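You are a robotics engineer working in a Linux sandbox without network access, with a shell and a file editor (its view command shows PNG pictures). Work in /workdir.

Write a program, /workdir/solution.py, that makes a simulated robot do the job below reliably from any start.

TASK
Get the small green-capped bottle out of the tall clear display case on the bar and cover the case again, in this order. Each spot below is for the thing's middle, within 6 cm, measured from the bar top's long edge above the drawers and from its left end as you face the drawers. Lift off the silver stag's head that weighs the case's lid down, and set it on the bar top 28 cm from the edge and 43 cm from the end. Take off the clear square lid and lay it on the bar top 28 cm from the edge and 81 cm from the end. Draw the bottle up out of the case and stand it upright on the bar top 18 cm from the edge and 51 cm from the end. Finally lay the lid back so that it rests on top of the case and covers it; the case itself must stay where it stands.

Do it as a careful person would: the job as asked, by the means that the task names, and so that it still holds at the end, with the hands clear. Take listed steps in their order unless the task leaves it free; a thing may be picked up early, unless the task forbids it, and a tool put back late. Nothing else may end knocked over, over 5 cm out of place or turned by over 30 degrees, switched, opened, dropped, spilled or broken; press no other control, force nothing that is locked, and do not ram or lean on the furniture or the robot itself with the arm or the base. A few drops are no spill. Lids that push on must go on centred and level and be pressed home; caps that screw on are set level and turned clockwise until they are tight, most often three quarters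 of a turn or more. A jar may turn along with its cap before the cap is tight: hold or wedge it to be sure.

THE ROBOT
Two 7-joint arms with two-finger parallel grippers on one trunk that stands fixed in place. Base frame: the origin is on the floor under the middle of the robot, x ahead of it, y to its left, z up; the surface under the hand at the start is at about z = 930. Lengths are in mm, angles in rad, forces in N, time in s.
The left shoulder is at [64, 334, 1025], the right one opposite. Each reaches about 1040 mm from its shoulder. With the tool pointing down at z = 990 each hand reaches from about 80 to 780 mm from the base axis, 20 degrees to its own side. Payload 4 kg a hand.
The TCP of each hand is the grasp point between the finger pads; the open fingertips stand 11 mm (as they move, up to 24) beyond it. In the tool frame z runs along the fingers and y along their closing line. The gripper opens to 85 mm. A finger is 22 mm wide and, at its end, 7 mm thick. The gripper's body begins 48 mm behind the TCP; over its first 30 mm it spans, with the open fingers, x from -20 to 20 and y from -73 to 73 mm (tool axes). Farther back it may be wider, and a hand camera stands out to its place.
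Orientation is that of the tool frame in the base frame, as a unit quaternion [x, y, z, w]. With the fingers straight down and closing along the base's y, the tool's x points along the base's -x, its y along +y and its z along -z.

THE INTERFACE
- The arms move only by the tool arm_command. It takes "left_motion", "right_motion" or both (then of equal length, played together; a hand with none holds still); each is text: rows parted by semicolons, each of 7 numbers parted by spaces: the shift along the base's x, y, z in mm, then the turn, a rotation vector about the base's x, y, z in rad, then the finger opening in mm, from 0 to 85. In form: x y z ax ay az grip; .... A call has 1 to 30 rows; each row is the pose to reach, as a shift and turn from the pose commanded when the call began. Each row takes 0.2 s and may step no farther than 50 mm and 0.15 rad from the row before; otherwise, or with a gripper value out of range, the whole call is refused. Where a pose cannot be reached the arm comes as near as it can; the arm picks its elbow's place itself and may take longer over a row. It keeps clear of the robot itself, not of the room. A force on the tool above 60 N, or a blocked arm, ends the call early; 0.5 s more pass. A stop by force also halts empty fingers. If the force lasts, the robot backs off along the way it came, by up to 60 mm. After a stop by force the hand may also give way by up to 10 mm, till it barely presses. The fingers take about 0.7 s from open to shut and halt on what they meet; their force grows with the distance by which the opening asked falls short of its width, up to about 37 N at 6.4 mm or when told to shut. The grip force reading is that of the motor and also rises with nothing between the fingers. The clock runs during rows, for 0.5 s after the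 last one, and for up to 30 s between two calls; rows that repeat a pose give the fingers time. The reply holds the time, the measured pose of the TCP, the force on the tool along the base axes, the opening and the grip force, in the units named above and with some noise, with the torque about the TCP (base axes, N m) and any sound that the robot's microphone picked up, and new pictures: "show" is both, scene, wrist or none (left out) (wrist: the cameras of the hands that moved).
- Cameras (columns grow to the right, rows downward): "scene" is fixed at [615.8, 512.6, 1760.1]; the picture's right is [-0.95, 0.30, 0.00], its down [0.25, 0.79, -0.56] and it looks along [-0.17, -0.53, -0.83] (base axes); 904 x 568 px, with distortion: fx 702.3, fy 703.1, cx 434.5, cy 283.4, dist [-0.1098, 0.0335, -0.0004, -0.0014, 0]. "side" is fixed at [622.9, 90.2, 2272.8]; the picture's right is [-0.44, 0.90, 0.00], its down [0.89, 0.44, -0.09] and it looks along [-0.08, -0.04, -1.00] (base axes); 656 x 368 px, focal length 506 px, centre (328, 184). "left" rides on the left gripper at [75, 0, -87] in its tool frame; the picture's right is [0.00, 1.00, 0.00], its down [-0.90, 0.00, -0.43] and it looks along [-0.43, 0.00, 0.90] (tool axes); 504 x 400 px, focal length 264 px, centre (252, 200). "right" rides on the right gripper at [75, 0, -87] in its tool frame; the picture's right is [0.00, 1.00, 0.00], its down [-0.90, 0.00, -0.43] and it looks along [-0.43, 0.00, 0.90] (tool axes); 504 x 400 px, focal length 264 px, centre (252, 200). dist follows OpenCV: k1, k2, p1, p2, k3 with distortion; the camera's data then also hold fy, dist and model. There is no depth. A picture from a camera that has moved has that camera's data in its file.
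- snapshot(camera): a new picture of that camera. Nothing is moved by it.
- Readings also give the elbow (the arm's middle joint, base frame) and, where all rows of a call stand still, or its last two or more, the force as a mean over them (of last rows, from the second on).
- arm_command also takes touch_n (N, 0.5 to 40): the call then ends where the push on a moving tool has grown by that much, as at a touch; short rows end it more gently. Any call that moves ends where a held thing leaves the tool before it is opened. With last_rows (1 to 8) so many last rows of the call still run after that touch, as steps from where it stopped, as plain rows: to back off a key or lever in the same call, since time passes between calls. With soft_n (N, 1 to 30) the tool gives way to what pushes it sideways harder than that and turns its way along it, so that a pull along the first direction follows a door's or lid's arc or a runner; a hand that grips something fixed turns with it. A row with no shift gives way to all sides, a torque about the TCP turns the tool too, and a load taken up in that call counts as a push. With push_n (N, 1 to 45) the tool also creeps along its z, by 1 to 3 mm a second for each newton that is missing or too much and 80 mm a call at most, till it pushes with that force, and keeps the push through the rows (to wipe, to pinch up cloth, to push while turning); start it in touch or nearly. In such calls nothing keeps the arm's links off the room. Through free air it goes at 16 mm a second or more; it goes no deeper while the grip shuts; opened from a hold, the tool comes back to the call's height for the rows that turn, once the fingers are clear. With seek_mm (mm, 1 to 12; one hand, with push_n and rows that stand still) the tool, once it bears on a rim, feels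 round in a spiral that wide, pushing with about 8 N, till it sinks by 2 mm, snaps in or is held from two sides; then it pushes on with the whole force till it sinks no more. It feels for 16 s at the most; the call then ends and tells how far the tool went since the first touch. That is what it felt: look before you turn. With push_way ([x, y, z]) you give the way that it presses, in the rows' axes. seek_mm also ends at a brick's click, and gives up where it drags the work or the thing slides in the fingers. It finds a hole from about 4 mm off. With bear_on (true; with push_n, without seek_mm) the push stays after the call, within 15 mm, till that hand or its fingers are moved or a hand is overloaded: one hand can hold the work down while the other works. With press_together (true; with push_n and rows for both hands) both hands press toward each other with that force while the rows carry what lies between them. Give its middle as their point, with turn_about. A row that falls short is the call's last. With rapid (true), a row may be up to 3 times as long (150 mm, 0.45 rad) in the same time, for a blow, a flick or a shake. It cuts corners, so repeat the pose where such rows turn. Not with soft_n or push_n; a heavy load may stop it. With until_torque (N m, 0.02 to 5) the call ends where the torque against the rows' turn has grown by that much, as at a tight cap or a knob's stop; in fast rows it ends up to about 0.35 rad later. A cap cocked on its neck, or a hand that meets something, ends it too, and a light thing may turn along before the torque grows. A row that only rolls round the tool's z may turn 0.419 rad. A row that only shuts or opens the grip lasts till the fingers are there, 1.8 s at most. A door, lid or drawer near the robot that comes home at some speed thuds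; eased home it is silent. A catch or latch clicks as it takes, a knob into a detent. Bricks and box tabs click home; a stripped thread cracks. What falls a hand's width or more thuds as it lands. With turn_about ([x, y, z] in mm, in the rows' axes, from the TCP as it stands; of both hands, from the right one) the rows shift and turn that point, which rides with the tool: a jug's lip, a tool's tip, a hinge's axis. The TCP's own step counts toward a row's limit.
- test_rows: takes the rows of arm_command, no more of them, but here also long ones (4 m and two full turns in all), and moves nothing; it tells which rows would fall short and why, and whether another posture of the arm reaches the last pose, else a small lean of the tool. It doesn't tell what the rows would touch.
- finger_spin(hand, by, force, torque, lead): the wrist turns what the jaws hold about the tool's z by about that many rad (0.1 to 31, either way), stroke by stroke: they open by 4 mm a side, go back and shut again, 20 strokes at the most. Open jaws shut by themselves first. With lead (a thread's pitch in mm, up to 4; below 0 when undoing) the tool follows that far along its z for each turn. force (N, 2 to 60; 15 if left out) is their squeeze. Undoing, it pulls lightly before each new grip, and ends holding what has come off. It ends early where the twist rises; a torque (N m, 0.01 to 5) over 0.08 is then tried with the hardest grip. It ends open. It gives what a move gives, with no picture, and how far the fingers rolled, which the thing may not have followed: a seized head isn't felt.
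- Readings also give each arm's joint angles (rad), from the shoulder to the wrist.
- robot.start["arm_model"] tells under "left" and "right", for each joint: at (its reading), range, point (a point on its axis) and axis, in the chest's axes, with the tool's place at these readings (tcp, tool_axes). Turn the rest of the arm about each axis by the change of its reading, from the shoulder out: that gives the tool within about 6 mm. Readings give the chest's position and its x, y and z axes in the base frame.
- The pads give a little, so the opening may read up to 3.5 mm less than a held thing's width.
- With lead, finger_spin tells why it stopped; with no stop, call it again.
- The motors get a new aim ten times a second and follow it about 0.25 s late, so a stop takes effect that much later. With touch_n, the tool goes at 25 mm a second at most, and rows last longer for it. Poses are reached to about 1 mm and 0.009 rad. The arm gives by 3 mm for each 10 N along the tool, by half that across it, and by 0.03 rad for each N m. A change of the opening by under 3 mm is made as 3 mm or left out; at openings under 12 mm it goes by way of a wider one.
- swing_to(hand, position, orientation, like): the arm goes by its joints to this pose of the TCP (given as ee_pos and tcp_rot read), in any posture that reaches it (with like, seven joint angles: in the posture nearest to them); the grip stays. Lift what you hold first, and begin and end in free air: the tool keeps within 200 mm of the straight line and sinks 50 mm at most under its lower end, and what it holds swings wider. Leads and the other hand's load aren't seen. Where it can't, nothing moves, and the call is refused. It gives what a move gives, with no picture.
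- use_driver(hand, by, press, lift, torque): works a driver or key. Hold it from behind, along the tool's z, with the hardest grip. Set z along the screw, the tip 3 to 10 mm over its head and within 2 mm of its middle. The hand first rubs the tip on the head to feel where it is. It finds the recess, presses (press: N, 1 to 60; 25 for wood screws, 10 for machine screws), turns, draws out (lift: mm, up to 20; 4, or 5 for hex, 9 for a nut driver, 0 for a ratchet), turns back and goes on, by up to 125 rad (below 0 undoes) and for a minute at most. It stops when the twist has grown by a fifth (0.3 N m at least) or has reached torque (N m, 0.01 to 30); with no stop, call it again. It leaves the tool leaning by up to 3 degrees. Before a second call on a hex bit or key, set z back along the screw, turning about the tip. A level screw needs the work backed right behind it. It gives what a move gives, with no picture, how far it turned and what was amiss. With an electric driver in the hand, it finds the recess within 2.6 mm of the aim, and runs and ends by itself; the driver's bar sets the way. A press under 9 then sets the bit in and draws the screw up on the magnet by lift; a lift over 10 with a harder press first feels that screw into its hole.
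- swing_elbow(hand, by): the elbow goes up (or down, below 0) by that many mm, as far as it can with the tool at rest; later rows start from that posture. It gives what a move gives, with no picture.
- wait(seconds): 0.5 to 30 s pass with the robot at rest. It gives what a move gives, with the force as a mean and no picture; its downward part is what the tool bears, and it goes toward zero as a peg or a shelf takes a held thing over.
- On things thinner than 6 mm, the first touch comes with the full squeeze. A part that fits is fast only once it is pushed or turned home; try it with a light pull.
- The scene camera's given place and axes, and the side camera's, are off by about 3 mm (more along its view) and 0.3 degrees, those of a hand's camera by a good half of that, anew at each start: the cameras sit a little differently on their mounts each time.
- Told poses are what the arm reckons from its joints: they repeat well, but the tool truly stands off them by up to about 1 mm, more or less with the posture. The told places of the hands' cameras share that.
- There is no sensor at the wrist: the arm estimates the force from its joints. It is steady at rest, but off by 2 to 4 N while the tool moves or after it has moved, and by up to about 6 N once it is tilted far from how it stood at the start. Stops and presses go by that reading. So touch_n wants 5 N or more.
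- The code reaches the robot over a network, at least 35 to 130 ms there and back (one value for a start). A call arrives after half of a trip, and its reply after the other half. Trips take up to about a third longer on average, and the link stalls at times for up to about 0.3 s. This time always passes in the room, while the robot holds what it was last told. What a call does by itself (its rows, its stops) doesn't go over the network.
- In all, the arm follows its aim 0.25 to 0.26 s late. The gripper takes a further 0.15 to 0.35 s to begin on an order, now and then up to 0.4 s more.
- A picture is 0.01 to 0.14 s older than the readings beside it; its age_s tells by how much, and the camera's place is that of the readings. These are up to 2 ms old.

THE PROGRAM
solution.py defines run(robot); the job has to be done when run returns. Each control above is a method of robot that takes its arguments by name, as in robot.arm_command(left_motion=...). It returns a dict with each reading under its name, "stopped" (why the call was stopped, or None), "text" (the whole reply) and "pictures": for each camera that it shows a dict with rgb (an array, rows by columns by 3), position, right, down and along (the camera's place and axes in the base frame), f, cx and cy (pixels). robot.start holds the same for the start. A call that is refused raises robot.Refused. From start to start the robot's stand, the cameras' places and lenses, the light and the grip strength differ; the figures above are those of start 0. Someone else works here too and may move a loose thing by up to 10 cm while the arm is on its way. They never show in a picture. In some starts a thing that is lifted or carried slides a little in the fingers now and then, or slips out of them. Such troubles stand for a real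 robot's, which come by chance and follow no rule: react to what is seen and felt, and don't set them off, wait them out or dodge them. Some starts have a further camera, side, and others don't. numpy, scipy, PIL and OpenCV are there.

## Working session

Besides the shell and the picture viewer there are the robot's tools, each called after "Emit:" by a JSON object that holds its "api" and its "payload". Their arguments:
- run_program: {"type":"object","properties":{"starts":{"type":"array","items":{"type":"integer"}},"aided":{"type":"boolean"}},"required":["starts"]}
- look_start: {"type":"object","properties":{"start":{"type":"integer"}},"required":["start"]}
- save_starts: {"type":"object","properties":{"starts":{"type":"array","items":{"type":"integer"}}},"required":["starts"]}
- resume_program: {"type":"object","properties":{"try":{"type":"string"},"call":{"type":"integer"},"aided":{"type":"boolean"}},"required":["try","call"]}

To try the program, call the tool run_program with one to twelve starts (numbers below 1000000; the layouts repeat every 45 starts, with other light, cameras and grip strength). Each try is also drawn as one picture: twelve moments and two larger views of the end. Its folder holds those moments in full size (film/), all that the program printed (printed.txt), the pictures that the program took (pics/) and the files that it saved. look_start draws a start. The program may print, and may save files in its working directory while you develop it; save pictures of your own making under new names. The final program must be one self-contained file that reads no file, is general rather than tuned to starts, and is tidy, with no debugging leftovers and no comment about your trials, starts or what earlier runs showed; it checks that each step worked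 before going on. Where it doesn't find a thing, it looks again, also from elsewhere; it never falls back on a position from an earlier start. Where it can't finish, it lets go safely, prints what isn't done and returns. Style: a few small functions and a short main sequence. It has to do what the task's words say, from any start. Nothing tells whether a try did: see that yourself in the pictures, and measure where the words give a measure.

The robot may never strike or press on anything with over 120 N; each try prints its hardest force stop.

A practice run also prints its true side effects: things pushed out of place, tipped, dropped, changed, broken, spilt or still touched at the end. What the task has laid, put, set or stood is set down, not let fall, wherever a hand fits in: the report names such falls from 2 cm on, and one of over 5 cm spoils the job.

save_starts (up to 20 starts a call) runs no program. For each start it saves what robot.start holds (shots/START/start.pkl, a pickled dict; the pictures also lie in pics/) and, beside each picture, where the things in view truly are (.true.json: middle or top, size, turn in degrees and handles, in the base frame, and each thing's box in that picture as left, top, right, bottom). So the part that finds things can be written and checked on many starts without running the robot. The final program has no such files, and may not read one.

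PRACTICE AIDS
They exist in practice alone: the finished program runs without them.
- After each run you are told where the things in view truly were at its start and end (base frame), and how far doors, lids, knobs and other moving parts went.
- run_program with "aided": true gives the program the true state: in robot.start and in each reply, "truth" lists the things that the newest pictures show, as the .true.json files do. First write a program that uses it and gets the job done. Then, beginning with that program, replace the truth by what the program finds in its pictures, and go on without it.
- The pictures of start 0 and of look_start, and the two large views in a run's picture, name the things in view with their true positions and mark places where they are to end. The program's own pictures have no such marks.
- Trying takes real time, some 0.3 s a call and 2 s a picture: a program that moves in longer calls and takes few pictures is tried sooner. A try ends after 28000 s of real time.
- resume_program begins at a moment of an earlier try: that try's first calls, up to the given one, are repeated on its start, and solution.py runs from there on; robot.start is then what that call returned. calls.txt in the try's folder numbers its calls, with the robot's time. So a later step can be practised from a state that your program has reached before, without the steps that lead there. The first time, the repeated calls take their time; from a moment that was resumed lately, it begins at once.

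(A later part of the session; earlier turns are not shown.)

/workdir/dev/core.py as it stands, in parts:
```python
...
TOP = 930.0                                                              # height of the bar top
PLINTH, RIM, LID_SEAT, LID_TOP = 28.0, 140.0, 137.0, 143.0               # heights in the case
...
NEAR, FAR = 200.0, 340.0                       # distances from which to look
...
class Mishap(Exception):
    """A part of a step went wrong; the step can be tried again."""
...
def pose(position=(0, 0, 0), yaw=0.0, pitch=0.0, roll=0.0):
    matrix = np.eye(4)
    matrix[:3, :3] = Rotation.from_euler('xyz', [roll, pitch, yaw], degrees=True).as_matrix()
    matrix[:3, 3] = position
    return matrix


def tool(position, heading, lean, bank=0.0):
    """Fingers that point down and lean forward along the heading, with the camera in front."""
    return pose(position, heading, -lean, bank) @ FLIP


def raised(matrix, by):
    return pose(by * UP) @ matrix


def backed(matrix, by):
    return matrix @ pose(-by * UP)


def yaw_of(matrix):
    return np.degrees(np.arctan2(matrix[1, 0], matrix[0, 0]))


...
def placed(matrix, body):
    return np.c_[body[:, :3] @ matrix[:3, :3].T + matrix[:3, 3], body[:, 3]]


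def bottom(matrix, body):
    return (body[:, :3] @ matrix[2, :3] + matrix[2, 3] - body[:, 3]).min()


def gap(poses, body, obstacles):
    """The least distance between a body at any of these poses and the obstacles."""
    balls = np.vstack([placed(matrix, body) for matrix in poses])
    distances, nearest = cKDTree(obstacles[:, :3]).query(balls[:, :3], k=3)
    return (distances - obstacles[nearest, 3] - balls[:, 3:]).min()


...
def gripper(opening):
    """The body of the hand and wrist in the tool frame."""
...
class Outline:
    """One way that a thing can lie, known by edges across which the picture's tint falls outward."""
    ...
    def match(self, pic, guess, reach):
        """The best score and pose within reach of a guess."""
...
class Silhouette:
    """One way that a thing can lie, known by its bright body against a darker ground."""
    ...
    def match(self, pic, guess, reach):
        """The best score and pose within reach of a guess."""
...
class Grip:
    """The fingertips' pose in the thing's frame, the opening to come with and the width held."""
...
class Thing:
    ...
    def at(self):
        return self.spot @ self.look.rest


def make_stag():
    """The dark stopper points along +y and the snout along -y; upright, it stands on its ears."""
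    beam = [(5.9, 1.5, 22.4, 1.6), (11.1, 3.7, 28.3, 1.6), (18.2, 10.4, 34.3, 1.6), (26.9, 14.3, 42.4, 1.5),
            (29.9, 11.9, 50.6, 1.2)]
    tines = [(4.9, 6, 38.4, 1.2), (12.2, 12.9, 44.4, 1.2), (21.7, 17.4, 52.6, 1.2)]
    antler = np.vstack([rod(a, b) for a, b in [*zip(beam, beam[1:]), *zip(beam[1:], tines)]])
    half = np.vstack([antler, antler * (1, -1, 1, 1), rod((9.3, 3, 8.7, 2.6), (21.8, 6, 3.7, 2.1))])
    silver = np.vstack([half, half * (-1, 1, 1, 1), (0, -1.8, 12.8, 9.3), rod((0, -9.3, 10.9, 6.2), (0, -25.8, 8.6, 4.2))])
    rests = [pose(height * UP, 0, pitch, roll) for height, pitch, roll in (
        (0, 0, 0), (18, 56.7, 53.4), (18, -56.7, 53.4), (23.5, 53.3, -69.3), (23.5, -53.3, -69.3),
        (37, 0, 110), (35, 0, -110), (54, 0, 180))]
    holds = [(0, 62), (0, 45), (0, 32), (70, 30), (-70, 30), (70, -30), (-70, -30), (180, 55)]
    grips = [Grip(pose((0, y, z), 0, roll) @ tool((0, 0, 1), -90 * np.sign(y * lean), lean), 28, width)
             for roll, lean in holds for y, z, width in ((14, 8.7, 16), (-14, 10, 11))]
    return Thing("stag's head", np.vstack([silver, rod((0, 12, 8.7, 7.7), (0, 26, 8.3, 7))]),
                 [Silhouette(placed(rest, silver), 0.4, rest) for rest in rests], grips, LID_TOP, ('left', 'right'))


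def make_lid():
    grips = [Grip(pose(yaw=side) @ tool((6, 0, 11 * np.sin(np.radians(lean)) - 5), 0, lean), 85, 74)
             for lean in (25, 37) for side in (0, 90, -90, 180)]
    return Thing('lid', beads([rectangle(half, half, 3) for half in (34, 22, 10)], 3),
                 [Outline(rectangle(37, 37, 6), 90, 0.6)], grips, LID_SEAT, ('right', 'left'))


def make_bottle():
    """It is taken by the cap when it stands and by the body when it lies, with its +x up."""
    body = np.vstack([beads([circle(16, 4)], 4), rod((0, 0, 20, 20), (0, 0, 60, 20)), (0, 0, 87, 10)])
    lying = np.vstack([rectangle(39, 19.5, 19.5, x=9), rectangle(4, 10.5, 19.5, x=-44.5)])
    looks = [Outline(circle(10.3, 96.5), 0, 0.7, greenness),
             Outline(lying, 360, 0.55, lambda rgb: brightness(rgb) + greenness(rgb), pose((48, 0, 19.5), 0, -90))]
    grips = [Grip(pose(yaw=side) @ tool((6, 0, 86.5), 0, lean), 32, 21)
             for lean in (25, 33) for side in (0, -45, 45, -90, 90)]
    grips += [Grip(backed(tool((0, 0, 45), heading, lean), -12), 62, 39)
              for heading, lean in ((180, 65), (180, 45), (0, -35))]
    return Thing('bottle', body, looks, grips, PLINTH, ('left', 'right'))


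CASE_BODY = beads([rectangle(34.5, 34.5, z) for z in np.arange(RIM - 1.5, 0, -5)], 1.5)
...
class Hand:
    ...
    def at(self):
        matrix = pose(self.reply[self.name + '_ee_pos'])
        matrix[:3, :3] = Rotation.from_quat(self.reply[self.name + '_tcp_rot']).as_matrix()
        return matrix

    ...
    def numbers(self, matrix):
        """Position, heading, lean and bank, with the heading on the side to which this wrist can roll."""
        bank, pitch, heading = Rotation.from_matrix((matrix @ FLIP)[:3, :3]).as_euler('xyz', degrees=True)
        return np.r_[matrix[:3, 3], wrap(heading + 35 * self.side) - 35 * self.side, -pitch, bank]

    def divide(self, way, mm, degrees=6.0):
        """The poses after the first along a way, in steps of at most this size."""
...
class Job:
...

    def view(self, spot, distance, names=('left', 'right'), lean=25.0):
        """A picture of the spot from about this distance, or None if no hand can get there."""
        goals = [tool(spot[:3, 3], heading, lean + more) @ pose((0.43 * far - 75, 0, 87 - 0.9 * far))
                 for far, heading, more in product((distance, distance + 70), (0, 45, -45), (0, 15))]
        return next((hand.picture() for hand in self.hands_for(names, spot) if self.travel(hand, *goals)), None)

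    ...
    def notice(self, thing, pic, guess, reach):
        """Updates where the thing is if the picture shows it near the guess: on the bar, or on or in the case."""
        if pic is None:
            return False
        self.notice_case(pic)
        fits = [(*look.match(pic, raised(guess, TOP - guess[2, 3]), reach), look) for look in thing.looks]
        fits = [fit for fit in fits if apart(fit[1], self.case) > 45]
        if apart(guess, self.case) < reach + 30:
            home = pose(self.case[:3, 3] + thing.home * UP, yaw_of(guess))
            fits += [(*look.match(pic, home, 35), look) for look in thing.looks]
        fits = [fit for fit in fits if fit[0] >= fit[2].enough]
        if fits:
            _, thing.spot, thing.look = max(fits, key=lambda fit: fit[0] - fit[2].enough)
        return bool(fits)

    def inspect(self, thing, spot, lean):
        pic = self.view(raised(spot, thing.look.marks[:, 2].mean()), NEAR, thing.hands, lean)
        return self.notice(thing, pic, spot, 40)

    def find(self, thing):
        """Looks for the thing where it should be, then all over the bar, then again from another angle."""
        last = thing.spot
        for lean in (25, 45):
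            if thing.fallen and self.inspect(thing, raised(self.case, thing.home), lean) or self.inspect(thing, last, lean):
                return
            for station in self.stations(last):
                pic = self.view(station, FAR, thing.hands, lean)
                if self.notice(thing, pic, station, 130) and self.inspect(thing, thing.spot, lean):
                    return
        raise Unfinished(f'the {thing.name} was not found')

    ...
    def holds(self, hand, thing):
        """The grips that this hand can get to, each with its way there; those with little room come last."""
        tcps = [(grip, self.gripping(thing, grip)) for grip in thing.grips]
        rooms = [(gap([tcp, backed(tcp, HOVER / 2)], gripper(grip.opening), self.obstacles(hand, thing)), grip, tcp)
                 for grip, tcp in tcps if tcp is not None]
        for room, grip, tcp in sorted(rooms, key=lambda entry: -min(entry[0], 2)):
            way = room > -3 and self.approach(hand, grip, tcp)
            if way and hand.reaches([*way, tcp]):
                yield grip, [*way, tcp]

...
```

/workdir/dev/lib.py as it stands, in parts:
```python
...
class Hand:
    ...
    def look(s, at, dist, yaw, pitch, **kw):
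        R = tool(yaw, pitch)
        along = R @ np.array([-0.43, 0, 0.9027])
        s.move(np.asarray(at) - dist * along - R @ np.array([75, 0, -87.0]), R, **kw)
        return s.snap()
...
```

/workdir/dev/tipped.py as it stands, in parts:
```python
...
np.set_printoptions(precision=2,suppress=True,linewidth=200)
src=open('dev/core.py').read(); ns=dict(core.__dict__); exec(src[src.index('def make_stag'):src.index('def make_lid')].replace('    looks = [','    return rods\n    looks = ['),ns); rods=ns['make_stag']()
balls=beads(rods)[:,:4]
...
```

View /workdir/v/a.png

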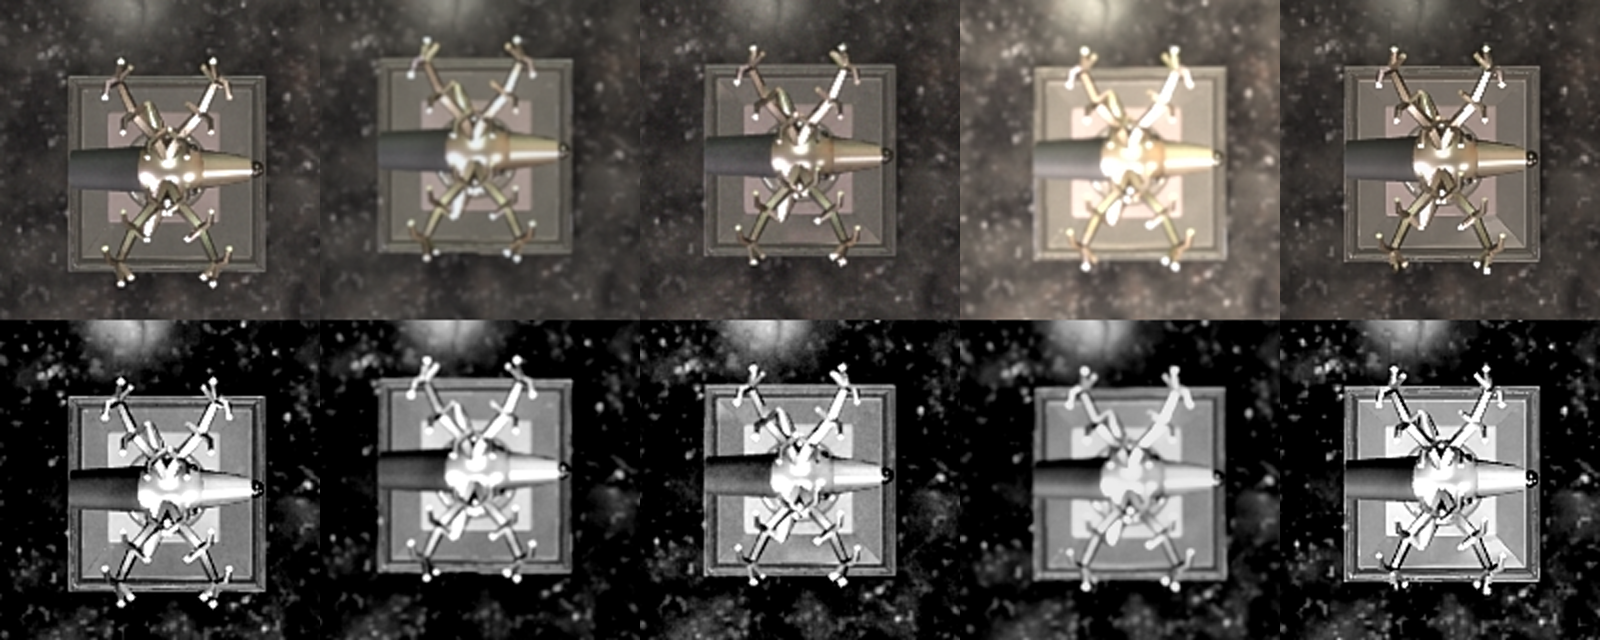

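```bash
cd /workdir && python3 - <<'E'
s=open('dev/core.py').read()
s=s.replace('''    def view(self, spot, distance, names=('left', 'right'), lean=25.0):
        """A picture of the spot from about this distance, or None if no hand can get there."""
        goals = [tool(spot[:3, 3], heading, lean + more) @ pose((0.43 * far - 75, 0, 87 - 0.9 * far))
                 for far, heading, more in product((distance, distance + 70), (0, 45, -45), (0, 15))]''','''    def view(self, spot, distance, names=('left', 'right'), lean=25.0, heading=0.0):
        """A picture of the spot from about this distance, or None if no hand can get there."""
        goals = [tool(spot[:3, 3], heading + turn, lean + more) @ pose((0.43 * far - 75, 0, 87 - 0.9 * far))
                 for far, turn, more in product((distance, distance + 70), (0, 45, -45), (0, 15))]''')
s=s.replace('''        pic = self.view(raised(spot, thing.look.marks[:, 2].mean()), NEAR, thing.hands, lean)
''','''        """Looks from near by; on the lid the stag's head stands out only from the side."""
        angle = (lean + 30, -90) if thing is self.stag and spot[2, 3] > TOP else (lean, 0)
        pic = self.view(raised(spot, thing.look.marks[:, 2].mean()), NEAR, thing.hands, *angle)
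''')
s=s.replace("for lean in (25, 45):\n            if thing.fallen","for lean in (25, 40):\n            if thing.fallen")
s=s.replace("fits += [(*look.match(pic, home, 35), look) for look in thing.looks]","fits += [(*look.match(pic, home, 35), look) for look in thing.looks[:None if thing is self.stag else 1]]")
s=s.replace("Silhouette(placed(rest, silver), 0.4, rest)","Silhouette(placed(rest, silver), 0.42, rest)")
s=s.replace("Outline(lying, 360, 0.55,","Outline(lying, 360, 0.6,")
open('dev/core.py','w').write(s)
E
cat > dev/chk.py <<'E'
import sys; sys.path.insert(0,'dev')
from core import *
np.set_printoptions(precision=1,suppress=True,linewidth=200)
st,lid,bo=make_stag(),make_lid(),make_bottle()
print('rest bottoms',[round(bottom(l.rest,st.body),1) for l in st.looks])
for i,g in enumerate(st.grips):
    way=[backed(g.tcp,d) for d in range(0,50,4)]
    thin=st.body[st.body[:,3]<3]
    print(i,g.width,'self open %.1f shut %.1f'%(gap(way,gripper(g.opening),st.body),gap([g.tcp],gripper(g.width),thin)),' floor',np.array([bottom(l.rest@g.tcp,gripper(g.width)) for l in st.looks]), 'open',np.array([bottom(l.rest@g.tcp,gripper(g.opening)) for l in st.looks[:5]]))
for i,g in enumerate(bo.grips):
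    way=[backed(g.tcp,d) for d in range(0,50,4)]
    print(i,'self %.1f'%gap(way,gripper(g.opening),bo.body),'floor',np.array([bottom(l.rest@g.tcp,gripper(g.width)) for l in bo.looks]),'case',np.array([gap([pose((*o,PLINTH))@g.tcp,pose((*o,PLINTH))@backed(g.tcp,25)],gripper(g.opening),CASE_BODY) for o in ((0,0),(0,8),(0,13),(13,0),(-13,0),(9,9),(13,13),(-13,13))]))
for g in lid.grips[::4]: print('lid',bottom(g.tcp,gripper(g.width)),gap([raised(g.tcp,LID_SEAT)],gripper(85),CASE_BODY))
E
python3 dev/chk.py
```

```text
rest bottoms [np.float64(1.0), np.float64(1.5), np.float64(1.5), np.float64(1.3), np.float64(1.3), np.float64(1.5), np.float64(-0.5), np.float64(0.2)]
0 16 self open 7.1 shut 7.0  floor [  -0.1   14.9   14.9 -166.6 -166.6   38.7 -365.8 -165.2] open [   0.2   10.2   10.2 -166.6 -166.6]
1 11 self open 7.9 shut 6.0  floor [   1.2 -115.6 -115.6   23.8   23.8 -364.3   36.2 -166.6] open [   1.5 -115.6 -115.6   17.4   17.4]
2 16 self open 6.4 shut 5.8  floor [   2.    14.9   14.9 -116.8 -116.8    5.7 -337.6 -245. ] open [   2.4   10.2   10.2 -116.8 -116.8]
3 11 self open 5.5 shut 4.3  floor [   3.3  -63.5  -63.5   22.2   22.2 -336.1    3.3 -246.3] open [  3.8 -63.5 -63.5  15.8  15.8]
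4 16 self open 2.5 shut 3.3  floor [   3.8   13.8   13.8  -73.6  -73.6  -26.  -297.9 -292.3] open [  4.4   9.1   9.1 -73.6 -73.6]
5 11 self open 1.8 shut 3.6  floor [   5.1  -37.3  -37.3   21.    21.  -296.4  -28.5 -293.6] open [  5.7 -40.2 -40.2  14.6  14.6]
6 16 self open 1.8 shut 1.3  floor [ -23.  -147.4   26.1 -326.9    7.4    1.8 -224.9 -106.4] open [ -25.2 -147.4   26.6 -326.9    7.3]
7 11 self open 1.4 shut 1.7  floor [ -20.7 -307.3    6.6 -123.4   32.  -223.4   -0.6 -107.8] open [ -23.9 -307.3    6.9 -123.4   32. ]
8 16 self open 1.8 shut 1.3  floor [ -23.    26.1 -147.4    7.4 -326.9    1.8 -224.9 -106.4] open [ -25.2   26.6 -147.4    7.3 -326.9]
9 11 self open 1.4 shut 1.7  floor [ -20.7    6.6 -307.3   32.  -123.4 -223.4   -0.6 -107.8] open [ -23.9    6.9 -307.3   32.  -123.4]
10 16 self open 1.8 shut 1.3  floor [ -23.  -147.4   26.1 -326.9  -20.6   33.4 -224.9 -106.4] open [ -25.2 -147.4   26.6 -326.9  -20.6]
11 11 self open 1.4 shut 1.7  floor [ -20.7 -307.3   -3.  -123.4   32.  -223.4   31.7 -107.8] open [ -23.9 -307.3   -3.  -123.4   32. ]
12 16 self open 1.8 shut 1.3  floor [ -23.    26.1 -147.4  -20.6 -326.9   33.4 -224.9 -106.4] open [ -25.2   26.6 -147.4  -20.6 -326.9]
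13 11 self open 1.4 shut 1.7  floor [ -20.7   -3.  -307.3   32.  -123.4 -223.4   31.7 -107.8] open [ -23.9   -3.  -307.3   32.  -123.4]
14 16 self open 2.9 shut 4.6  floor [-236.8  -22.4  -22.4 -229.  -229.    44.2 -225.3   37.3] open [-236.8  -22.4  -22.4 -229.  -229. ]
15 11 self open 8.8 shut 10.2  floor [-235.5 -221.4 -221.4    9.6    9.6 -223.8   41.8   36. ] open [-235.5 -221.4 -221.4    6.8    6.8]
0 self 6.3 floor [  81.7 -168.2] case [ 6.2  2.  -2.9  4.5  1.5  1.  -2.8 -3. ]
1 self 6.3 floor [  81.7 -128.5] case [ 3.3 -2.6 -2.8 -3.2 -2.8 -2.4 -3.5 -3.9]
2 self 6.3 floor [  81.7 -128.5] case [ 3.3  0.2 -3.2 -3.2 -2.8 -1.  -2.3 -3.5]
3 self 6.3 floor [ 81.7 -42.7] case [ 6.2  5.3  1.5 -2.9 -2.9  1.  -3.  -3. ]
4 self 6.3 floor [ 81.7 -42.7] case [ 6.2  6.   4.5 -2.9 -2.9  1.  -2.8 -2.8]
5 self 6.4 floor [  80.5 -209.2] case [ 3.4 -1.1 -2.8  3.5 -3.3 -1.5 -2.9 -2.9]
6 self 6.4 floor [  80.5 -157.4] case [-1.3 -3.7 -3.3 -2.4 -3.3 -2.4 -3.9 -2.9]
7 self 6.4 floor [  80.5 -157.4] case [-1.3 -1.3 -2.4 -2.4 -3.3 -0.9 -3.  -3.9]
8 self 6.4 floor [ 80.5 -42.7] case [ 3.4 -0.3 -3.3 -2.8 -2.8 -1.6 -2.9 -2.9]
9 self 6.4 floor [ 80.5 -42.7] case [ 3.4  3.4  3.5 -2.8 -2.8 -1.5 -2.9 -2.9]
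10 self 11.0 floor [29.8  3.8] case [ -4.7  -7.4 -10.3  -4.2  -4.9  -6.8  -3.2 -14.2]
11 self 11.0 floor [28.8  3.3] case [ -4.6 -12.  -13.3  -4.7 -15.7  -9.1  -8.2 -15.7]
12 self 11.0 floor [28.8  3.6] case [-13.6 -13.5 -14.7  -4.6 -24.2 -13.4 -13.7 -24.2]
lid -5.177684878056626 6.648786899852757
lid -4.9988736670016465 6.683368758613808
```

```bash
cd /workdir && python3 - <<'E'
s=open('dev/core.py').read()
s=s.replace("(37, 0, 110), (35, 0, -110), (54, 0, 180))]","(37, 0, 110), (36.5, 0, -110), (55, 0, 180))]")
s=s.replace('''    grips = [Grip(pose(yaw=side) @ tool((6, 0, 86.5), 0, lean), 32, 21)
             for lean in (25, 33) for side in (0, -45, 45, -90, 90)]
''','''    grips = [Grip(pose(yaw=side) @ tool((ahead, 0, 86.5), 0, lean), opening, 21)
             for ahead, lean, opening in ((6, 25, 32), (6, 0, 28), (-6, 0, 28)) for side in (0, -45, 45, -90, 90)]
''')
s=s.replace("way = room > -3 and","way = room > -1.5 and")
open('dev/core.py','w').write(s)
E
cat > /tmp/c2.py <<'E'
import sys; sys.path.insert(0,'dev')
from core import *
np.set_printoptions(precision=1,suppress=True,linewidth=200)
bo=make_bottle(); R=range(-13,14,3)
A=np.array([[[gap([pose((x,y,PLINTH))@g.tcp,pose((x,y,PLINTH))@backed(g.tcp,25)],gripper(g.opening),CASE_BODY) for g in bo.grips] for y in (0,4,7,10,13)] for x in (-13,-10,-7,-4,0,4,7,10,13)])
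i=np.minimum(A,2).argmax(2); print(np.c_[np.take_along_axis(A,i[...,None],2)[...,0],i])
E
python3 /tmp/c2.py
cat > dev/trace.py <<'E'

# ======== dev tracing (not part of the final program)
import pickle as _pickle, time as _time, traceback as _tb, random as _random
np.set_printoptions(precision=1, suppress=True, linewidth=200)
_NAMES={"stag's head":'stag head pourer','lid':'display case lid','bottle':'green-capped bottle','case':'clear display case'}
_S=dict(truth={},t=0,stack=[],data=[],log=[],calls=0,tests=0)
_DROP={}
def _log(*a): _S['log'].append('%6.1f '%_S['t']+' '.join(str(x) for x in a))
def _tr(n):
    t=_S['truth'].get(_NAMES[n]); return '%s y%.0f t%.0f'%(np.array(t['centre']),t['yaw'],t['tilt']) if t else '-'
class _Robot:
    def __init__(s,r): s.r=r; s.start=r.start; s.Refused=r.Refused
    def __getattr__(s,name):
        def call(**kw):
            _S['calls']+=1; _S['tests']+=name=='test_rows'
            try: rep=getattr(s.r,name)(**kw)
            except s.r.Refused as e: _log('REFUSED',name,e); raise
            if 'time' in rep: _S['t']=rep['time']
            for t in rep.get('truth',[]):
                if 'centre' in t: _S['truth'][t['name']]=t
            if name=='snapshot':
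                _S['data'].append(dict(label='/'.join(_S['stack']),pic=rep['pictures'][kw['camera']],truth=dict(_S['truth']),t=_S['t'],hand=kw['camera']))
                _log('   pic',len(_S['data'])-1,'call',_S['calls'])
            if name=='test_rows' and 'fall short' in rep['text']: _log('   test:',rep['text'][:170].replace('\n',' '))
            if name=='arm_command':
                h='left' if 'left_motion' in kw else 'right'
                _log('   %s'%h[0],np.array(rep[h+'_ee_pos']),'f',np.array(rep[h+'_ft_force']),'w %.1f gf %.1f'%(rep[h+'_grip_width'],rep[h+'_grip_force']),(rep['stopped'] or '')[:60],*[l[:120] for l in rep['text'].split('\n') if 'heard' in l or 'reach' in l], '| '+_tr(_S['held']) if _S.get('held') else '')
            return rep
        return call
def _wrap(name):
    f=getattr(Job,name)
    def g(self,*a,**k):
        th=[x for x in a if isinstance(x,Thing)]; tag=name+(' '+th[0].name if th else '')
        if name!='notice': _S['stack'].append(tag); _log(tag)
        if name=='hover': _S['held']=th[0].name
        if name=='find': _S['held']=None
        if name=='place': _S['first']=th[0].name; _S['grip']=a[2]
        try: r=f(self,*a,**k)
        except Exception as e: _log('!!',tag,repr(e)); raise
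        finally:
            if name!='notice': _S['stack'].pop()
        if name=='notice': _log('  notice',th[0].name,r,th[0].spot[:3,3],'y%.1f'%yaw_of(th[0].spot),'look',th[0].looks.index(th[0].look),'| true',_tr(th[0].name))
        if name=='find' and th[0].fallen: print('  found',th[0].name,'look',th[0].looks.index(th[0].look),_tr(th[0].name))
        if name=='plan': _log('  ->',r[0].name,'grip',th[0].grips.index(r[1]),r[0].numbers(th[0].at@r[1].tcp),'to',r[0].numbers(r[2]@r[1].tcp),'goal tilt %.0f'%np.degrees(np.arccos(min(1,r[2][2,2]))))
        if name in('survey','align','covered'): _log('  ',name,r,'case',self.case[:2,3],'y%.1f'%yaw_of(self.case),'| true',_tr('case'),'lid',_tr('lid'),'corner',self.corner[:2,3])
        return r
    setattr(Job,name,g)
for _n in ('survey','find','notice','plan','hover','pick','place','align','covered'): _wrap(_n)
def _wrapm(cls):
    f=cls.match
    def g(self,pic,guess,reach):
        t=_time.process_time(); s,p=f(self,pic,guess,reach)
        if s>self.enough-0.08 and (reach!=15 or 'align' not in _S['stack']): _log('     match n%d r%d z%d rest z%.0f -> %.2f %s y%.1f (%.1fs)'%(len(self.marks),reach,guess[2,3],self.rest[2,3],s,p[:2,3],yaw_of(p),_time.process_time()-t))
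        return s,p
    cls.match=g
_wrapm(Outline); _wrapm(Silhouette)
_go=Hand.go
def _dropping_go(self,*way):
    name=_S.pop('first',None)
    if name and _DROP.get(name) and self.holding:
        poses=self.divide([self.at,*way],25); k=min(_DROP[name].pop(0),len(poses)-2); key=self.name+'_motion'; w=self.width+4
        rows=self.rows(poses[:k+3])[key].split('; ')
        rows=[' '.join(x.split()[:6]+['%.1f'%w]) if i>=k-2 else x for i,x in enumerate(rows)]
        self.holding=None; self.opening=w; self.reply=self.robot.arm_command(**{key:'; '.join(rows)})
        raise Mishap('DEV DROP at row %d'%k)
    return _go(self,*way)
Hand.go=_dropping_go
_run=run
def _setup(robot): pass
def run(robot):
    _setup(robot)
    try: _run(_Robot(robot))
    except Exception: print(_tb.format_exc()[-900:])
    print('t=%.0f calls %d tests %d pics %d'%(_S['t'],_S['calls'],_S['tests'],len(_S['data'])))
    open('log.txt','w').write('\n'.join(_S['log'])+'\n'); _pickle.dump(_S['data'],open('data.pkl','wb'))
E
cat > dev/drops.py <<'E'
def _setup(robot):
    rnd=_random.Random(int(abs(robot.start['left_ee_pos'][1]*10)))
    for name,(lo,hi) in _WHICH.items(): _DROP[name]=[rnd.randint(lo,hi)]
E
cat dev/core.py dev/trace.py > solution.py
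```

```text
[[12.   8.1  5.1  2.1  2.4  5.   5.   5.   5.   6. ]
 [ 4.1  3.7  2.5  2.1  2.7  0.   0.   0.   5.   6. ]
 [ 6.   3.7  2.5  2.5  2.5  0.   0.   0.   3.   4. ]
 [ 6.   3.7  2.5  3.7  3.7  0.   0.   0.   3.   4. ]
 [ 6.2  3.9  2.7  4.1  4.5  0.   0.   0.   3.   4. ]
 [ 6.   3.6  2.4  3.7  3.7  0.   0.   0.   3.   4. ]
 [ 6.1  3.7  2.5  2.5  2.5  0.   0.   0.   3.   4. ]
 [ 6.   3.7  2.5  2.1  2.1  0.   0.   0.   5.   8. ]
 [ 4.5  3.7  2.5  2.1  2.4  0.   0.   0.   5.  12. ]]
```

Emit:
{"api": "run_program", "payload": {"starts": [0,7,13,14], "aided": true}}

```text
start 0: the program ran to its end; ended at 179 s after 117 calls; force stops 0; side effects: none; picture: runs/025_start0/film.png
truly, at the start (base frame, mm): stag head pourer middle [652.0, 49.0, 1099.0], turned 0.0 degrees; bar top top [748.0, 50.0, 930.0], turned -90.0 degrees; display case lid middle [650.0, 50.0, 1070.0], turned 0.0 degrees; clear display case middle [650.0, 50.0, 1000.0], turned 0.0 degrees
truly, at the end (base frame, mm): stag head pourer middle [663.0, 244.0, 956.0], turned 1.0 degrees; bar top top [748.0, 50.0, 930.0], turned -90.0 degrees; display case lid middle [650.0, 50.0, 1070.0], turned 0.0 degrees; green-capped bottle middle [563.0, 160.0, 976.0], turned -90.0 degrees; clear display case middle [650.0, 50.0, 1000.0], turned 0.0 degrees; green bottle cap middle [563.0, 160.0, 1023.0], turned -90.0 degrees
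truly, parts that move: top left bar cupboard drawer slides from 0 (shut) to 455 (open) mm: 0 at the start, 0 to 0 on the way, 0 at the end; second left bar cupboard drawer slides from 0 (shut) to 455 (open) mm: 0 at the start, 0 to 0 on the way, 0 at the end; gift box lid turns from 0 (shut) to 170 (open) degrees: -0 at the start, -0 to -0 on the way, -0 at the end
t=179 calls 117 tests 29 pics 20

start 7: the program ran to its end; ended at 171 s after 117 calls; force stops 0; side effects: none; picture: runs/025_start7/film.png
truly, at the start (base frame, mm): stag head pourer middle [602.0, -51.0, 1099.0], turned 0.0 degrees; bar top top [697.0, -50.0, 930.0], turned -90.0 degrees; display case lid middle [600.0, -50.0, 1070.0], turned 0.0 degrees; clear display case middle [600.0, -50.0, 1000.0], turned 0.0 degrees
truly, at the end (base frame, mm): stag head pourer middle [608.0, 135.0, 956.0], turned 2.0 degrees; bar top top [697.0, -50.0, 930.0], turned -90.0 degrees; display case lid middle [601.0, -50.0, 1070.0], turned 0.0 degrees; green-capped bottle middle [509.0, 55.0, 976.0], turned -90.0 degrees; clear display case middle [600.0, -50.0, 1000.0], turned 0.0 degrees; green bottle cap middle [509.0, 55.0, 1023.0], turned -90.0 degrees
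truly, parts that move: right bar cupboard drawer slides from 0 (shut) to 455 (open) mm: 0 at the start, 0 to 0 on the way, 0 at the end; top left bar cupboard drawer slides from 0 (shut) to 455 (open) mm: 0 at the start, 0 to 0 on the way, 0 at the end; second left bar cupboard drawer slides from 0 (shut) to 455 (open) mm: 0 at the start, 0 to 0 on the way, 0 at the end; atomiser button slides from 0 (shut) to 4 (open) mm: -0 at the start, -0 to -0 on the way, -0 at the end; gift box lid turns from 0 (shut) to 170 (open) degrees: -0 at the start, -0 to -0 on the way, -0 at the end
t=171 calls 117 tests 29 pics 20

start 13: the program ran to its end; ended at 311 s after 199 calls; force stops 0; side effects: stag pourer was dropped, not set down; picture: runs/025_start13/film.png
truly, at the start (base frame, mm): stag head pourer middle [552.0, -1.0, 1099.0], turned 0.0 degrees; bar top top [647.0, 0.0, 930.0], turned -90.0 degrees; display case lid middle [550.0, 0.0, 1070.0], turned 0.0 degrees; clear display case middle [550.0, 0.0, 1000.0], turned 0.0 degrees
truly, at the end (base frame, mm): stag head pourer middle [557.0, 189.0, 956.0], turned -77.0 degrees; bar top top [647.0, 0.0, 930.0], turned -90.0 degrees; display case lid middle [550.0, 0.0, 1070.0], turned 0.0 degrees; green-capped bottle middle [461.0, 108.0, 976.0], turned -89.0 degrees; clear display case middle [550.0, 1.0, 1000.0], turned 0.0 degrees; green bottle cap middle [461.0, 108.0, 1023.0], turned -89.0 degrees; hip flask cap middle [772.0, -443.0, 1022.0], turned -102.0 degrees; round hip flask middle [772.0, -443.0, 977.0], turned -102.0 degrees
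truly, parts that move: gift box lid turns from 0 (shut) to 170 (open) degrees: -0 at the start, -0 to -0 on the way, -0 at the end
stag's head: it is not where it was
stag's head: it slipped out of the fingers
  found stag's head look 0 [559. 394. 956.] y-100 t1
stag's head: it slipped out of the fingers
  found stag's head look 0 [561. 279. 956.] y-75 t1
t=311 calls 199 tests 49 pics 34

start 14: the program ran to its end; ended at 243 s after 198 calls; force stops 0; side effects: none; picture: runs/025_start14/film.png
truly, at the start (base frame, mm): stag head pourer middle [652.0, -1.0, 1099.0], turned 0.0 degrees; bar top top [747.0, 0.0, 930.0], turned -90.0 degrees; display case lid middle [650.0, 0.0, 1070.0], turned 0.0 degrees; clear display case middle [650.0, 0.0, 1000.0], turned 0.0 degrees
truly, at the end (base frame, mm): stag head pourer middle [660.0, 190.0, 956.0], turned 1.0 degrees; bar top top [747.0, 0.0, 930.0], turned -90.0 degrees; display case lid middle [611.0, -2.0, 1070.0], turned 0.0 degrees; green-capped bottle middle [562.0, 106.0, 976.0], turned -90.0 degrees; clear display case middle [611.0, -2.0, 1000.0], turned 0.0 degrees; green bottle cap middle [562.0, 106.0, 1023.0], turned -90.0 degrees
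truly, parts that move: top left bar cupboard drawer slides from 0 (shut) to 455 (open) mm: 0 at the start, 0 to 0 on the way, 0 at the end; second left bar cupboard drawer slides from 0 (shut) to 455 (open) mm: 0 at the start, 0 to 0 on the way, 0 at the end; atomiser button slides from 0 (shut) to 4 (open) mm: -0 at the start, -0 to -0 on the way, -0 at the end; gift box lid turns from 0 (shut) to 170 (open) degrees: -0 at the start, -0 to -0 on the way, -0 at the end
lid: it slipped out of the fingers
  found lid look 0 [661. -80. 933.] y-7 t0
t=243 calls 198 tests 40 pics 44
```

```bash
cd /workdir && sed -n '/find stag/,/find lid/p' runs/025_start13/log.txt | cut -c1-190 | head -120
```

```text
  28.4 find stag's head
  33.0    l [ 552.    72.7 1168.6] f [-2.1 -0.2  2.3] w 85.2 gf 0.1  
  33.0    pic 4 call 21
  33.0      match n227 r35 z1073 rest z0 -> 0.57 [555.   -0.2] y-0.2 (0.1s)
  33.0   notice stag's head True [ 555.    -0.2 1073. ] y-0.2 look 0 | true [ 552.   -1. 1099.] y0 t1
  33.0 plan stag's head
  33.0   -> left grip 2 [ 555.1   31.9 1100.8  -90.2   45.     0. ] to [559.5 222.7 957.8 -90.2  45.    0. ] goal tilt 0
  33.0 hover stag's head
  36.8    l [ 552.    72.7 1168.8] f [-2.2 -0.2  2.3] w 28.4 gf 0.2  | [ 552.   -1. 1099.] y0 t1
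  38.2    l [ 554.4   65.8 1136.4] f [-1.5 -0.1  4.8] w 28.4 gf 0.0  | [ 552.   -1. 1099.] y0 t1
  38.2    pic 5 call 26
  38.2      match n227 r35 z1073 rest z0 -> 0.51 [554.9   0.5] y-0.2 (0.2s)
  38.2   notice stag's head True [ 554.9    0.5 1073. ] y-0.2 look 0 | true [ 552.   -1. 1099.] y0 t1
  38.2 pick stag's head
  41.0    l [ 555.7   69.3 1140.4] f [-1.4 -1.1  4.4] w 28.4 gf 0.1  | [ 552.   -1. 1099.] y0 t1
  43.8    l [ 554.5   32.  1103.8] f [ 0.5 -2.5  2.7] w 28.4 gf 0.0  | [ 552.   -1. 1099.] y0 t1
  46.8    l [ 555.6   32.2 1097.4] f [ 0.1 -1.1  4.6] w 28.4 gf 0.3 stopped in row 12 (left hand): the force on the tool changed | [ 552.   -1. 1099.] y0 t1
  47.6    l [ 555.4   32.3 1098.4] f [ 0.3 -1.1  3.3] w 28.4 gf 0.0  | [ 552.   -1. 1099.] y0 t1
  49.2    l [ 555.4   32.3 1098.4] f [ 0.3 -1.3  2.9] w 19.6 gf 0.1  | [ 553.   -1. 1099.] y-2 t1
  50.8    l [ 555.4   32.3 1098.4] f [ 0.2 -1.1  2.9] w 15.6 gf 40.9  | [ 554.   -1. 1099.] y-2 t1
  50.8 place stag's head
  54.4    l [560.  221.8 970.7] f [-2.  -1.6  3.7] w 15.6 gf 40.6  | [559. 188. 972.] y-2 t1
  58.6    l [560.2 222.5 955.4] f [-2.3 -0.8  4.5] w 15.6 gf 40.4 stopped in row 18 (left hand): the force on the tool changed | [559. 189. 956.] y-2 t1
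  60.1    l [560.2 222.5 955.4] f [-2.1 -1.1  4. ] w 28.4 gf 0.0  | [559. 188. 956.] y-2 t1
  61.2    l [559.6 257.8 990.4] f [-2.7 -1.1  2.8] w 28.4 gf 0.2  | [559. 188. 956.] y-2 t1
  61.2 find stag's head
  65.7    l [ 531.2  190.7 1053.1] f [ 0.  -1.   3.5] w 28.4 gf 0.0  
  67.7    l [ 531.3  190.8 1053. ] f [ 0.  -1.1  3.5] w 84.8 gf 0.0  
  67.7    pic 6 call 40
  67.7      match n227 r40 z930 rest z0 -> 0.64 [560.5 191.4] y-1.2 (0.1s)
  67.7      match n227 r40 z930 rest z55 -> 0.38 [560.5 191.5] y177.8 (0.1s)
  67.7   notice stag's head True [560.5 191.4 930. ] y-1.2 look 0 | true [559. 188. 956.] y-2 t1
  67.7 find lid
 159.6 find stag's head
 162.9    r [ 399.6 -339.3 1189.8] f [1.2 4.7 2.9] w 85.2 gf 0.1  
 165.7    l [ 531.2  191.2 1053. ] f [ 0.4 -1.9  3.7] w 85.2 gf 0.0  
 165.7    pic 18 call 112
 165.7      match n227 r40 z930 rest z0 -> 0.64 [551.3 236. ] y-3.2 (0.1s)
 165.7   notice stag's head True [551.3 236.  930. ] y-3.2 look 0 | true [549. 241. 956.] y-3 t1
 165.7 plan stag's head
 165.7   -> left grip 0 [553.3 272.5 951.7 -93.2  62.   -0. ] to [561.5 227.1 951.7 -93.2  62.    0. ] goal tilt 0
 165.7 hover stag's head
 168.8    l [ 531.1  191.2 1053.1] f [-0.1 -1.5  3.6] w 28.4 gf 0.0  | [544. 269. 956.] y0 t1
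 173.7    l [555.5 316.8 974.7] f [-0.8 -1.6  4.6] w 28.4 gf 0.0  | [544. 269. 956.] y-1 t1
 173.7    pic 19 call 117
 173.7   notice stag's head False [551.3 236.  930. ] y-3.2 look 0 | true [544. 269. 956.] y-1 t1
 173.7 !! hover stag's head Mishap('it is not where it was')
 176.5    l [555.5 316.8 974.8] f [-0.8 -1.6  4.6] w 40.5 gf 0.0  | [544. 269. 956.] y-1 t1
 177.6    l [558.1 361.2 999. ] f [-2.  -2.3  3.5] w 40.5 gf 0.0  | [544. 269. 956.] y-1 t1
 177.6 find stag's head
 182.6    l [ 522.4  235.5 1052.2] f [ 1.2 -1.   3.9] w 40.5 gf 0.1  
 184.3    l [ 522.3  235.6 1052.1] f [ 1.1 -1.   3.8] w 85.2 gf 0.1  
 184.3    pic 20 call 123
 184.3      match n227 r40 z930 rest z0 -> 0.69 [544.4 272.9] y-0.2 (0.1s)
 184.3   notice stag's head True [544.4 272.9 930. ] y-0.2 look 0 | true [544. 269. 956.] y-1 t1
 184.3 plan stag's head
 184.3   -> left grip 0 [544.5 309.5 951.7 -90.2  62.    0. ] to [559.6 227.2 951.7 -90.2  62.    0. ] goal tilt 0
 184.3 hover stag's head
 187.5    l [ 522.3  235.6 1052.1] f [ 1.1 -1.   3.9] w 28.4 gf 0.1  | [544. 269. 956.] y-1 t1
 192.5    l [544.3 353.4 975.7] f [ 1.2 -0.7  4.4] w 28.4 gf 0.2  | [544. 269. 956.] y-1 t1
 192.5    pic 21 call 128
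 192.5      match n227 r15 z930 rest z0 -> 0.58 [545.6 270.2] y-0.2 (0.1s)
 192.5   notice stag's head True [545.6 270.2 930. ] y-0.2 look 0 | true [544. 269. 956.] y-1 t1
 192.5 pick stag's head
 194.5    l [545.4 350.9 979.1] f [ 0.7 -0.3  2.9] w 28.4 gf 0.0  | [544. 269. 956.] y-1 t1
 197.1    l [545.4 306.7 955.9] f [-1.2 -0.2  3. ] w 28.4 gf 0.1  | [544. 269. 956.] y-1 t1
 199.7    l [546.  306.8 950.7] f [-1.4 -1.1  4.3] w 28.4 gf 0.0 stopped in row 10 (left hand): the force on the tool changed | [544. 269. 956.] y-1 t1
 200.6    l [545.8 306.8 951.8] f [-1.1 -1.4  3.5] w 28.4 gf 0.1  | [544. 269. 956.] y-1 t1
 202.2    l [545.9 306.8 951.8] f [-1.  -1.4  3.4] w 19.2 gf 0.1  | [544. 269. 956.] y-1 t1
 203.8    l [545.9 306.9 951.8] f [-1.1 -1.3  3.5] w 15.6 gf 40.5  | [545. 269. 956.] y-3 t1
 203.8 place stag's head
 205.6    l [559.5 227.  967.6] f [-1.3 -1.6  3.2] w 2.7 gf 0.0 stopped in row 6 (left hand): the held thing left the tool;  | [558. 190. 956.] y-1 t1
 205.6 !! place stag's head Mishap('it slipped out of the fingers')
 207.2    l [559.5 227.3 967.5] f [-1.2 -1.7  2.8] w 14.5 gf 0.0  | [559. 190. 957.] y-2 t1
 208.2    l [560.2 271.6 991.4] f [-0.2 -0.5  2.5] w 14.5 gf 0.1  | [560. 235. 980.] y-2 t1
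 208.2 find stag's head
 211.3    l [ 549.3   75.8 1168.9] f [-3.6 -0.6  3. ] w 14.5 gf 0.1  
 213.7    l [ 549.7   75.8 1168.7] f [-3.6 -0.9  3.6] w 85.2 gf 0.1  
 213.7    pic 22 call 141
 213.7      match n227 r40 z930 rest z0 -> 0.34 [581.5 -11.8] y5.5 (0.1s)
 213.7   notice stag's head False [559.4 190.2 930. ] y-0.2 look 0 | true [559. 394. 956.] y-100 t1
 220.4    l [ 529.5  189.8 1053.1] f [-1.  -1.8  4.2] w 85.2 gf 0.1  
 220.4    pic 23 call 144
 220.4   notice stag's head False [559.4 190.2 930. ] y-0.2 look 0 | true [559. 394. 956.] y-100 t1
 223.2    l [ 531.7  190.1 1158.3] f [-0.1 -0.1  4.4] w 85.2 gf 0.2  
 223.2    pic 24 call 147
 223.2      match n227 r130 z930 rest z24 -> 0.36 [497.3 322.2] y-49.0 (0.4s)
 223.2      match n227 r130 z930 rest z36 -> 0.34 [613.8 211.5] y90.0 (0.4s)
 223.2      match n227 r130 z930 rest z55 -> 0.35 [514.2  63.2] y110.0 (0.4s)
 223.2   notice stag's head False [559.4 190.2 930. ] y-0.2 look 0 | true [559. 394. 956.] y-100 t1
 228.6    l [ 593.5  111.6 1158.1] f [ 0.9 -2.7  2. ] w 85.2 gf 0.1  
 228.6    pic 25 call 150
 228.6      match n227 r130 z930 rest z0 -> 0.36 [623.6 102.7] y2.3 (0.4s)
 228.6      match n227 r130 z930 rest z18 -> 0.38 [520.7  22. ] y143.3 (0.4s)
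 228.6      match n227 r130 z930 rest z24 -> 0.37 [563.  241.5] y-59.7 (0.4s)
 228.6   notice stag's head False [559.4 190.2 930. ] y-0.2 look 0 | true [559. 394. 956.] y-100 t1
 235.5    l [ 588.6  312.9 1159.7] f [ 1.  -2.2  4. ] w 85.2 gf 0.1  
 235.5    pic 26 call 153
 235.5      match n227 r130 z930 rest z0 -> 0.69 [561.7 397.4] y-99.7 (0.4s)
 235.5      match n227 r130 z930 rest z18 -> 0.36 [576.5 376.1] y179.3 (0.4s)
 235.5      match n227 r130 z930 rest z24 -> 0.36 [553.8 185.8] y-133.7 (0.4s)
 235.5      match n227 r130 z930 rest z24 -> 0.38 [554.8 444.2] y-54.7 (0.4s)
 235.5      match n227 r130 z930 rest z55 -> 0.39 [566.8 387.5] y79.3 (0.3s)
 235.5   notice stag's head True [561.7 397.4 930. ] y-99.7 look 0 | true [559. 394. 956.] y-100 t1
 240.7    l [ 532.1  397.7 1052.3] f [-0.6 -0.2  3.9] w 85.2 gf 0.1  
 240.7    pic 27 call 156
 240.7      match n227 r40 z930 rest z0 -> 0.69 [561.7 395.9] y-99.7 (0.1s)
 240.7      match n227 r40 z930 rest z55 -> 0.41 [561.7 395.8] y80.3 (0.1s)
 240.7   notice stag's head True [561.7 395.9 930. ] y-99.7 look 0 | true [559. 394. 956.] y-100 t1
 240.7 plan stag's head
 240.7    test: left hand would fall short: row 3 (row 3: joint 4, 7 at its end (1 is at the shoulder); short by 28.0 mm and 0.0 rad; another posture of the arm reaches the last pose)
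 240.7   -> left grip 3 [530.  401.3 959.1  -9.7  45.    0. ] to [527.8 196.  959.1  -9.7  45.    0. ] goal tilt 0
 240.7 hover stag's head
 243.9    l [ 532.1  396.9 1052.3] f [-0.3 -0.9  3.6] w 27.5 gf 0.1  | [559. 394. 956.] y-100 t1
 246.6    l [495.  407.6 994.6] f [ 0.6 -0.1  3.2] w 27.5 gf 0.0  | [559. 394. 956.] y-100 t1
 246.6    pic 28 call 162
 246.6      match n227 r15 z930 rest z0 -> 0.57 [562.3 395.1] y-99.7 (0.1s)
 246.6   notice stag's head True [562.3 395.1 930. ] y-99.7 look 0 | true [559. 394. 956.] y-100 t1
 246.6 pick stag's head
 248.7    l [496.2 406.6 994.8] f [ 0.1 -0.7  3.6] w 27.5 gf 0.1  | [559. 394. 956.] y-100 t1
```

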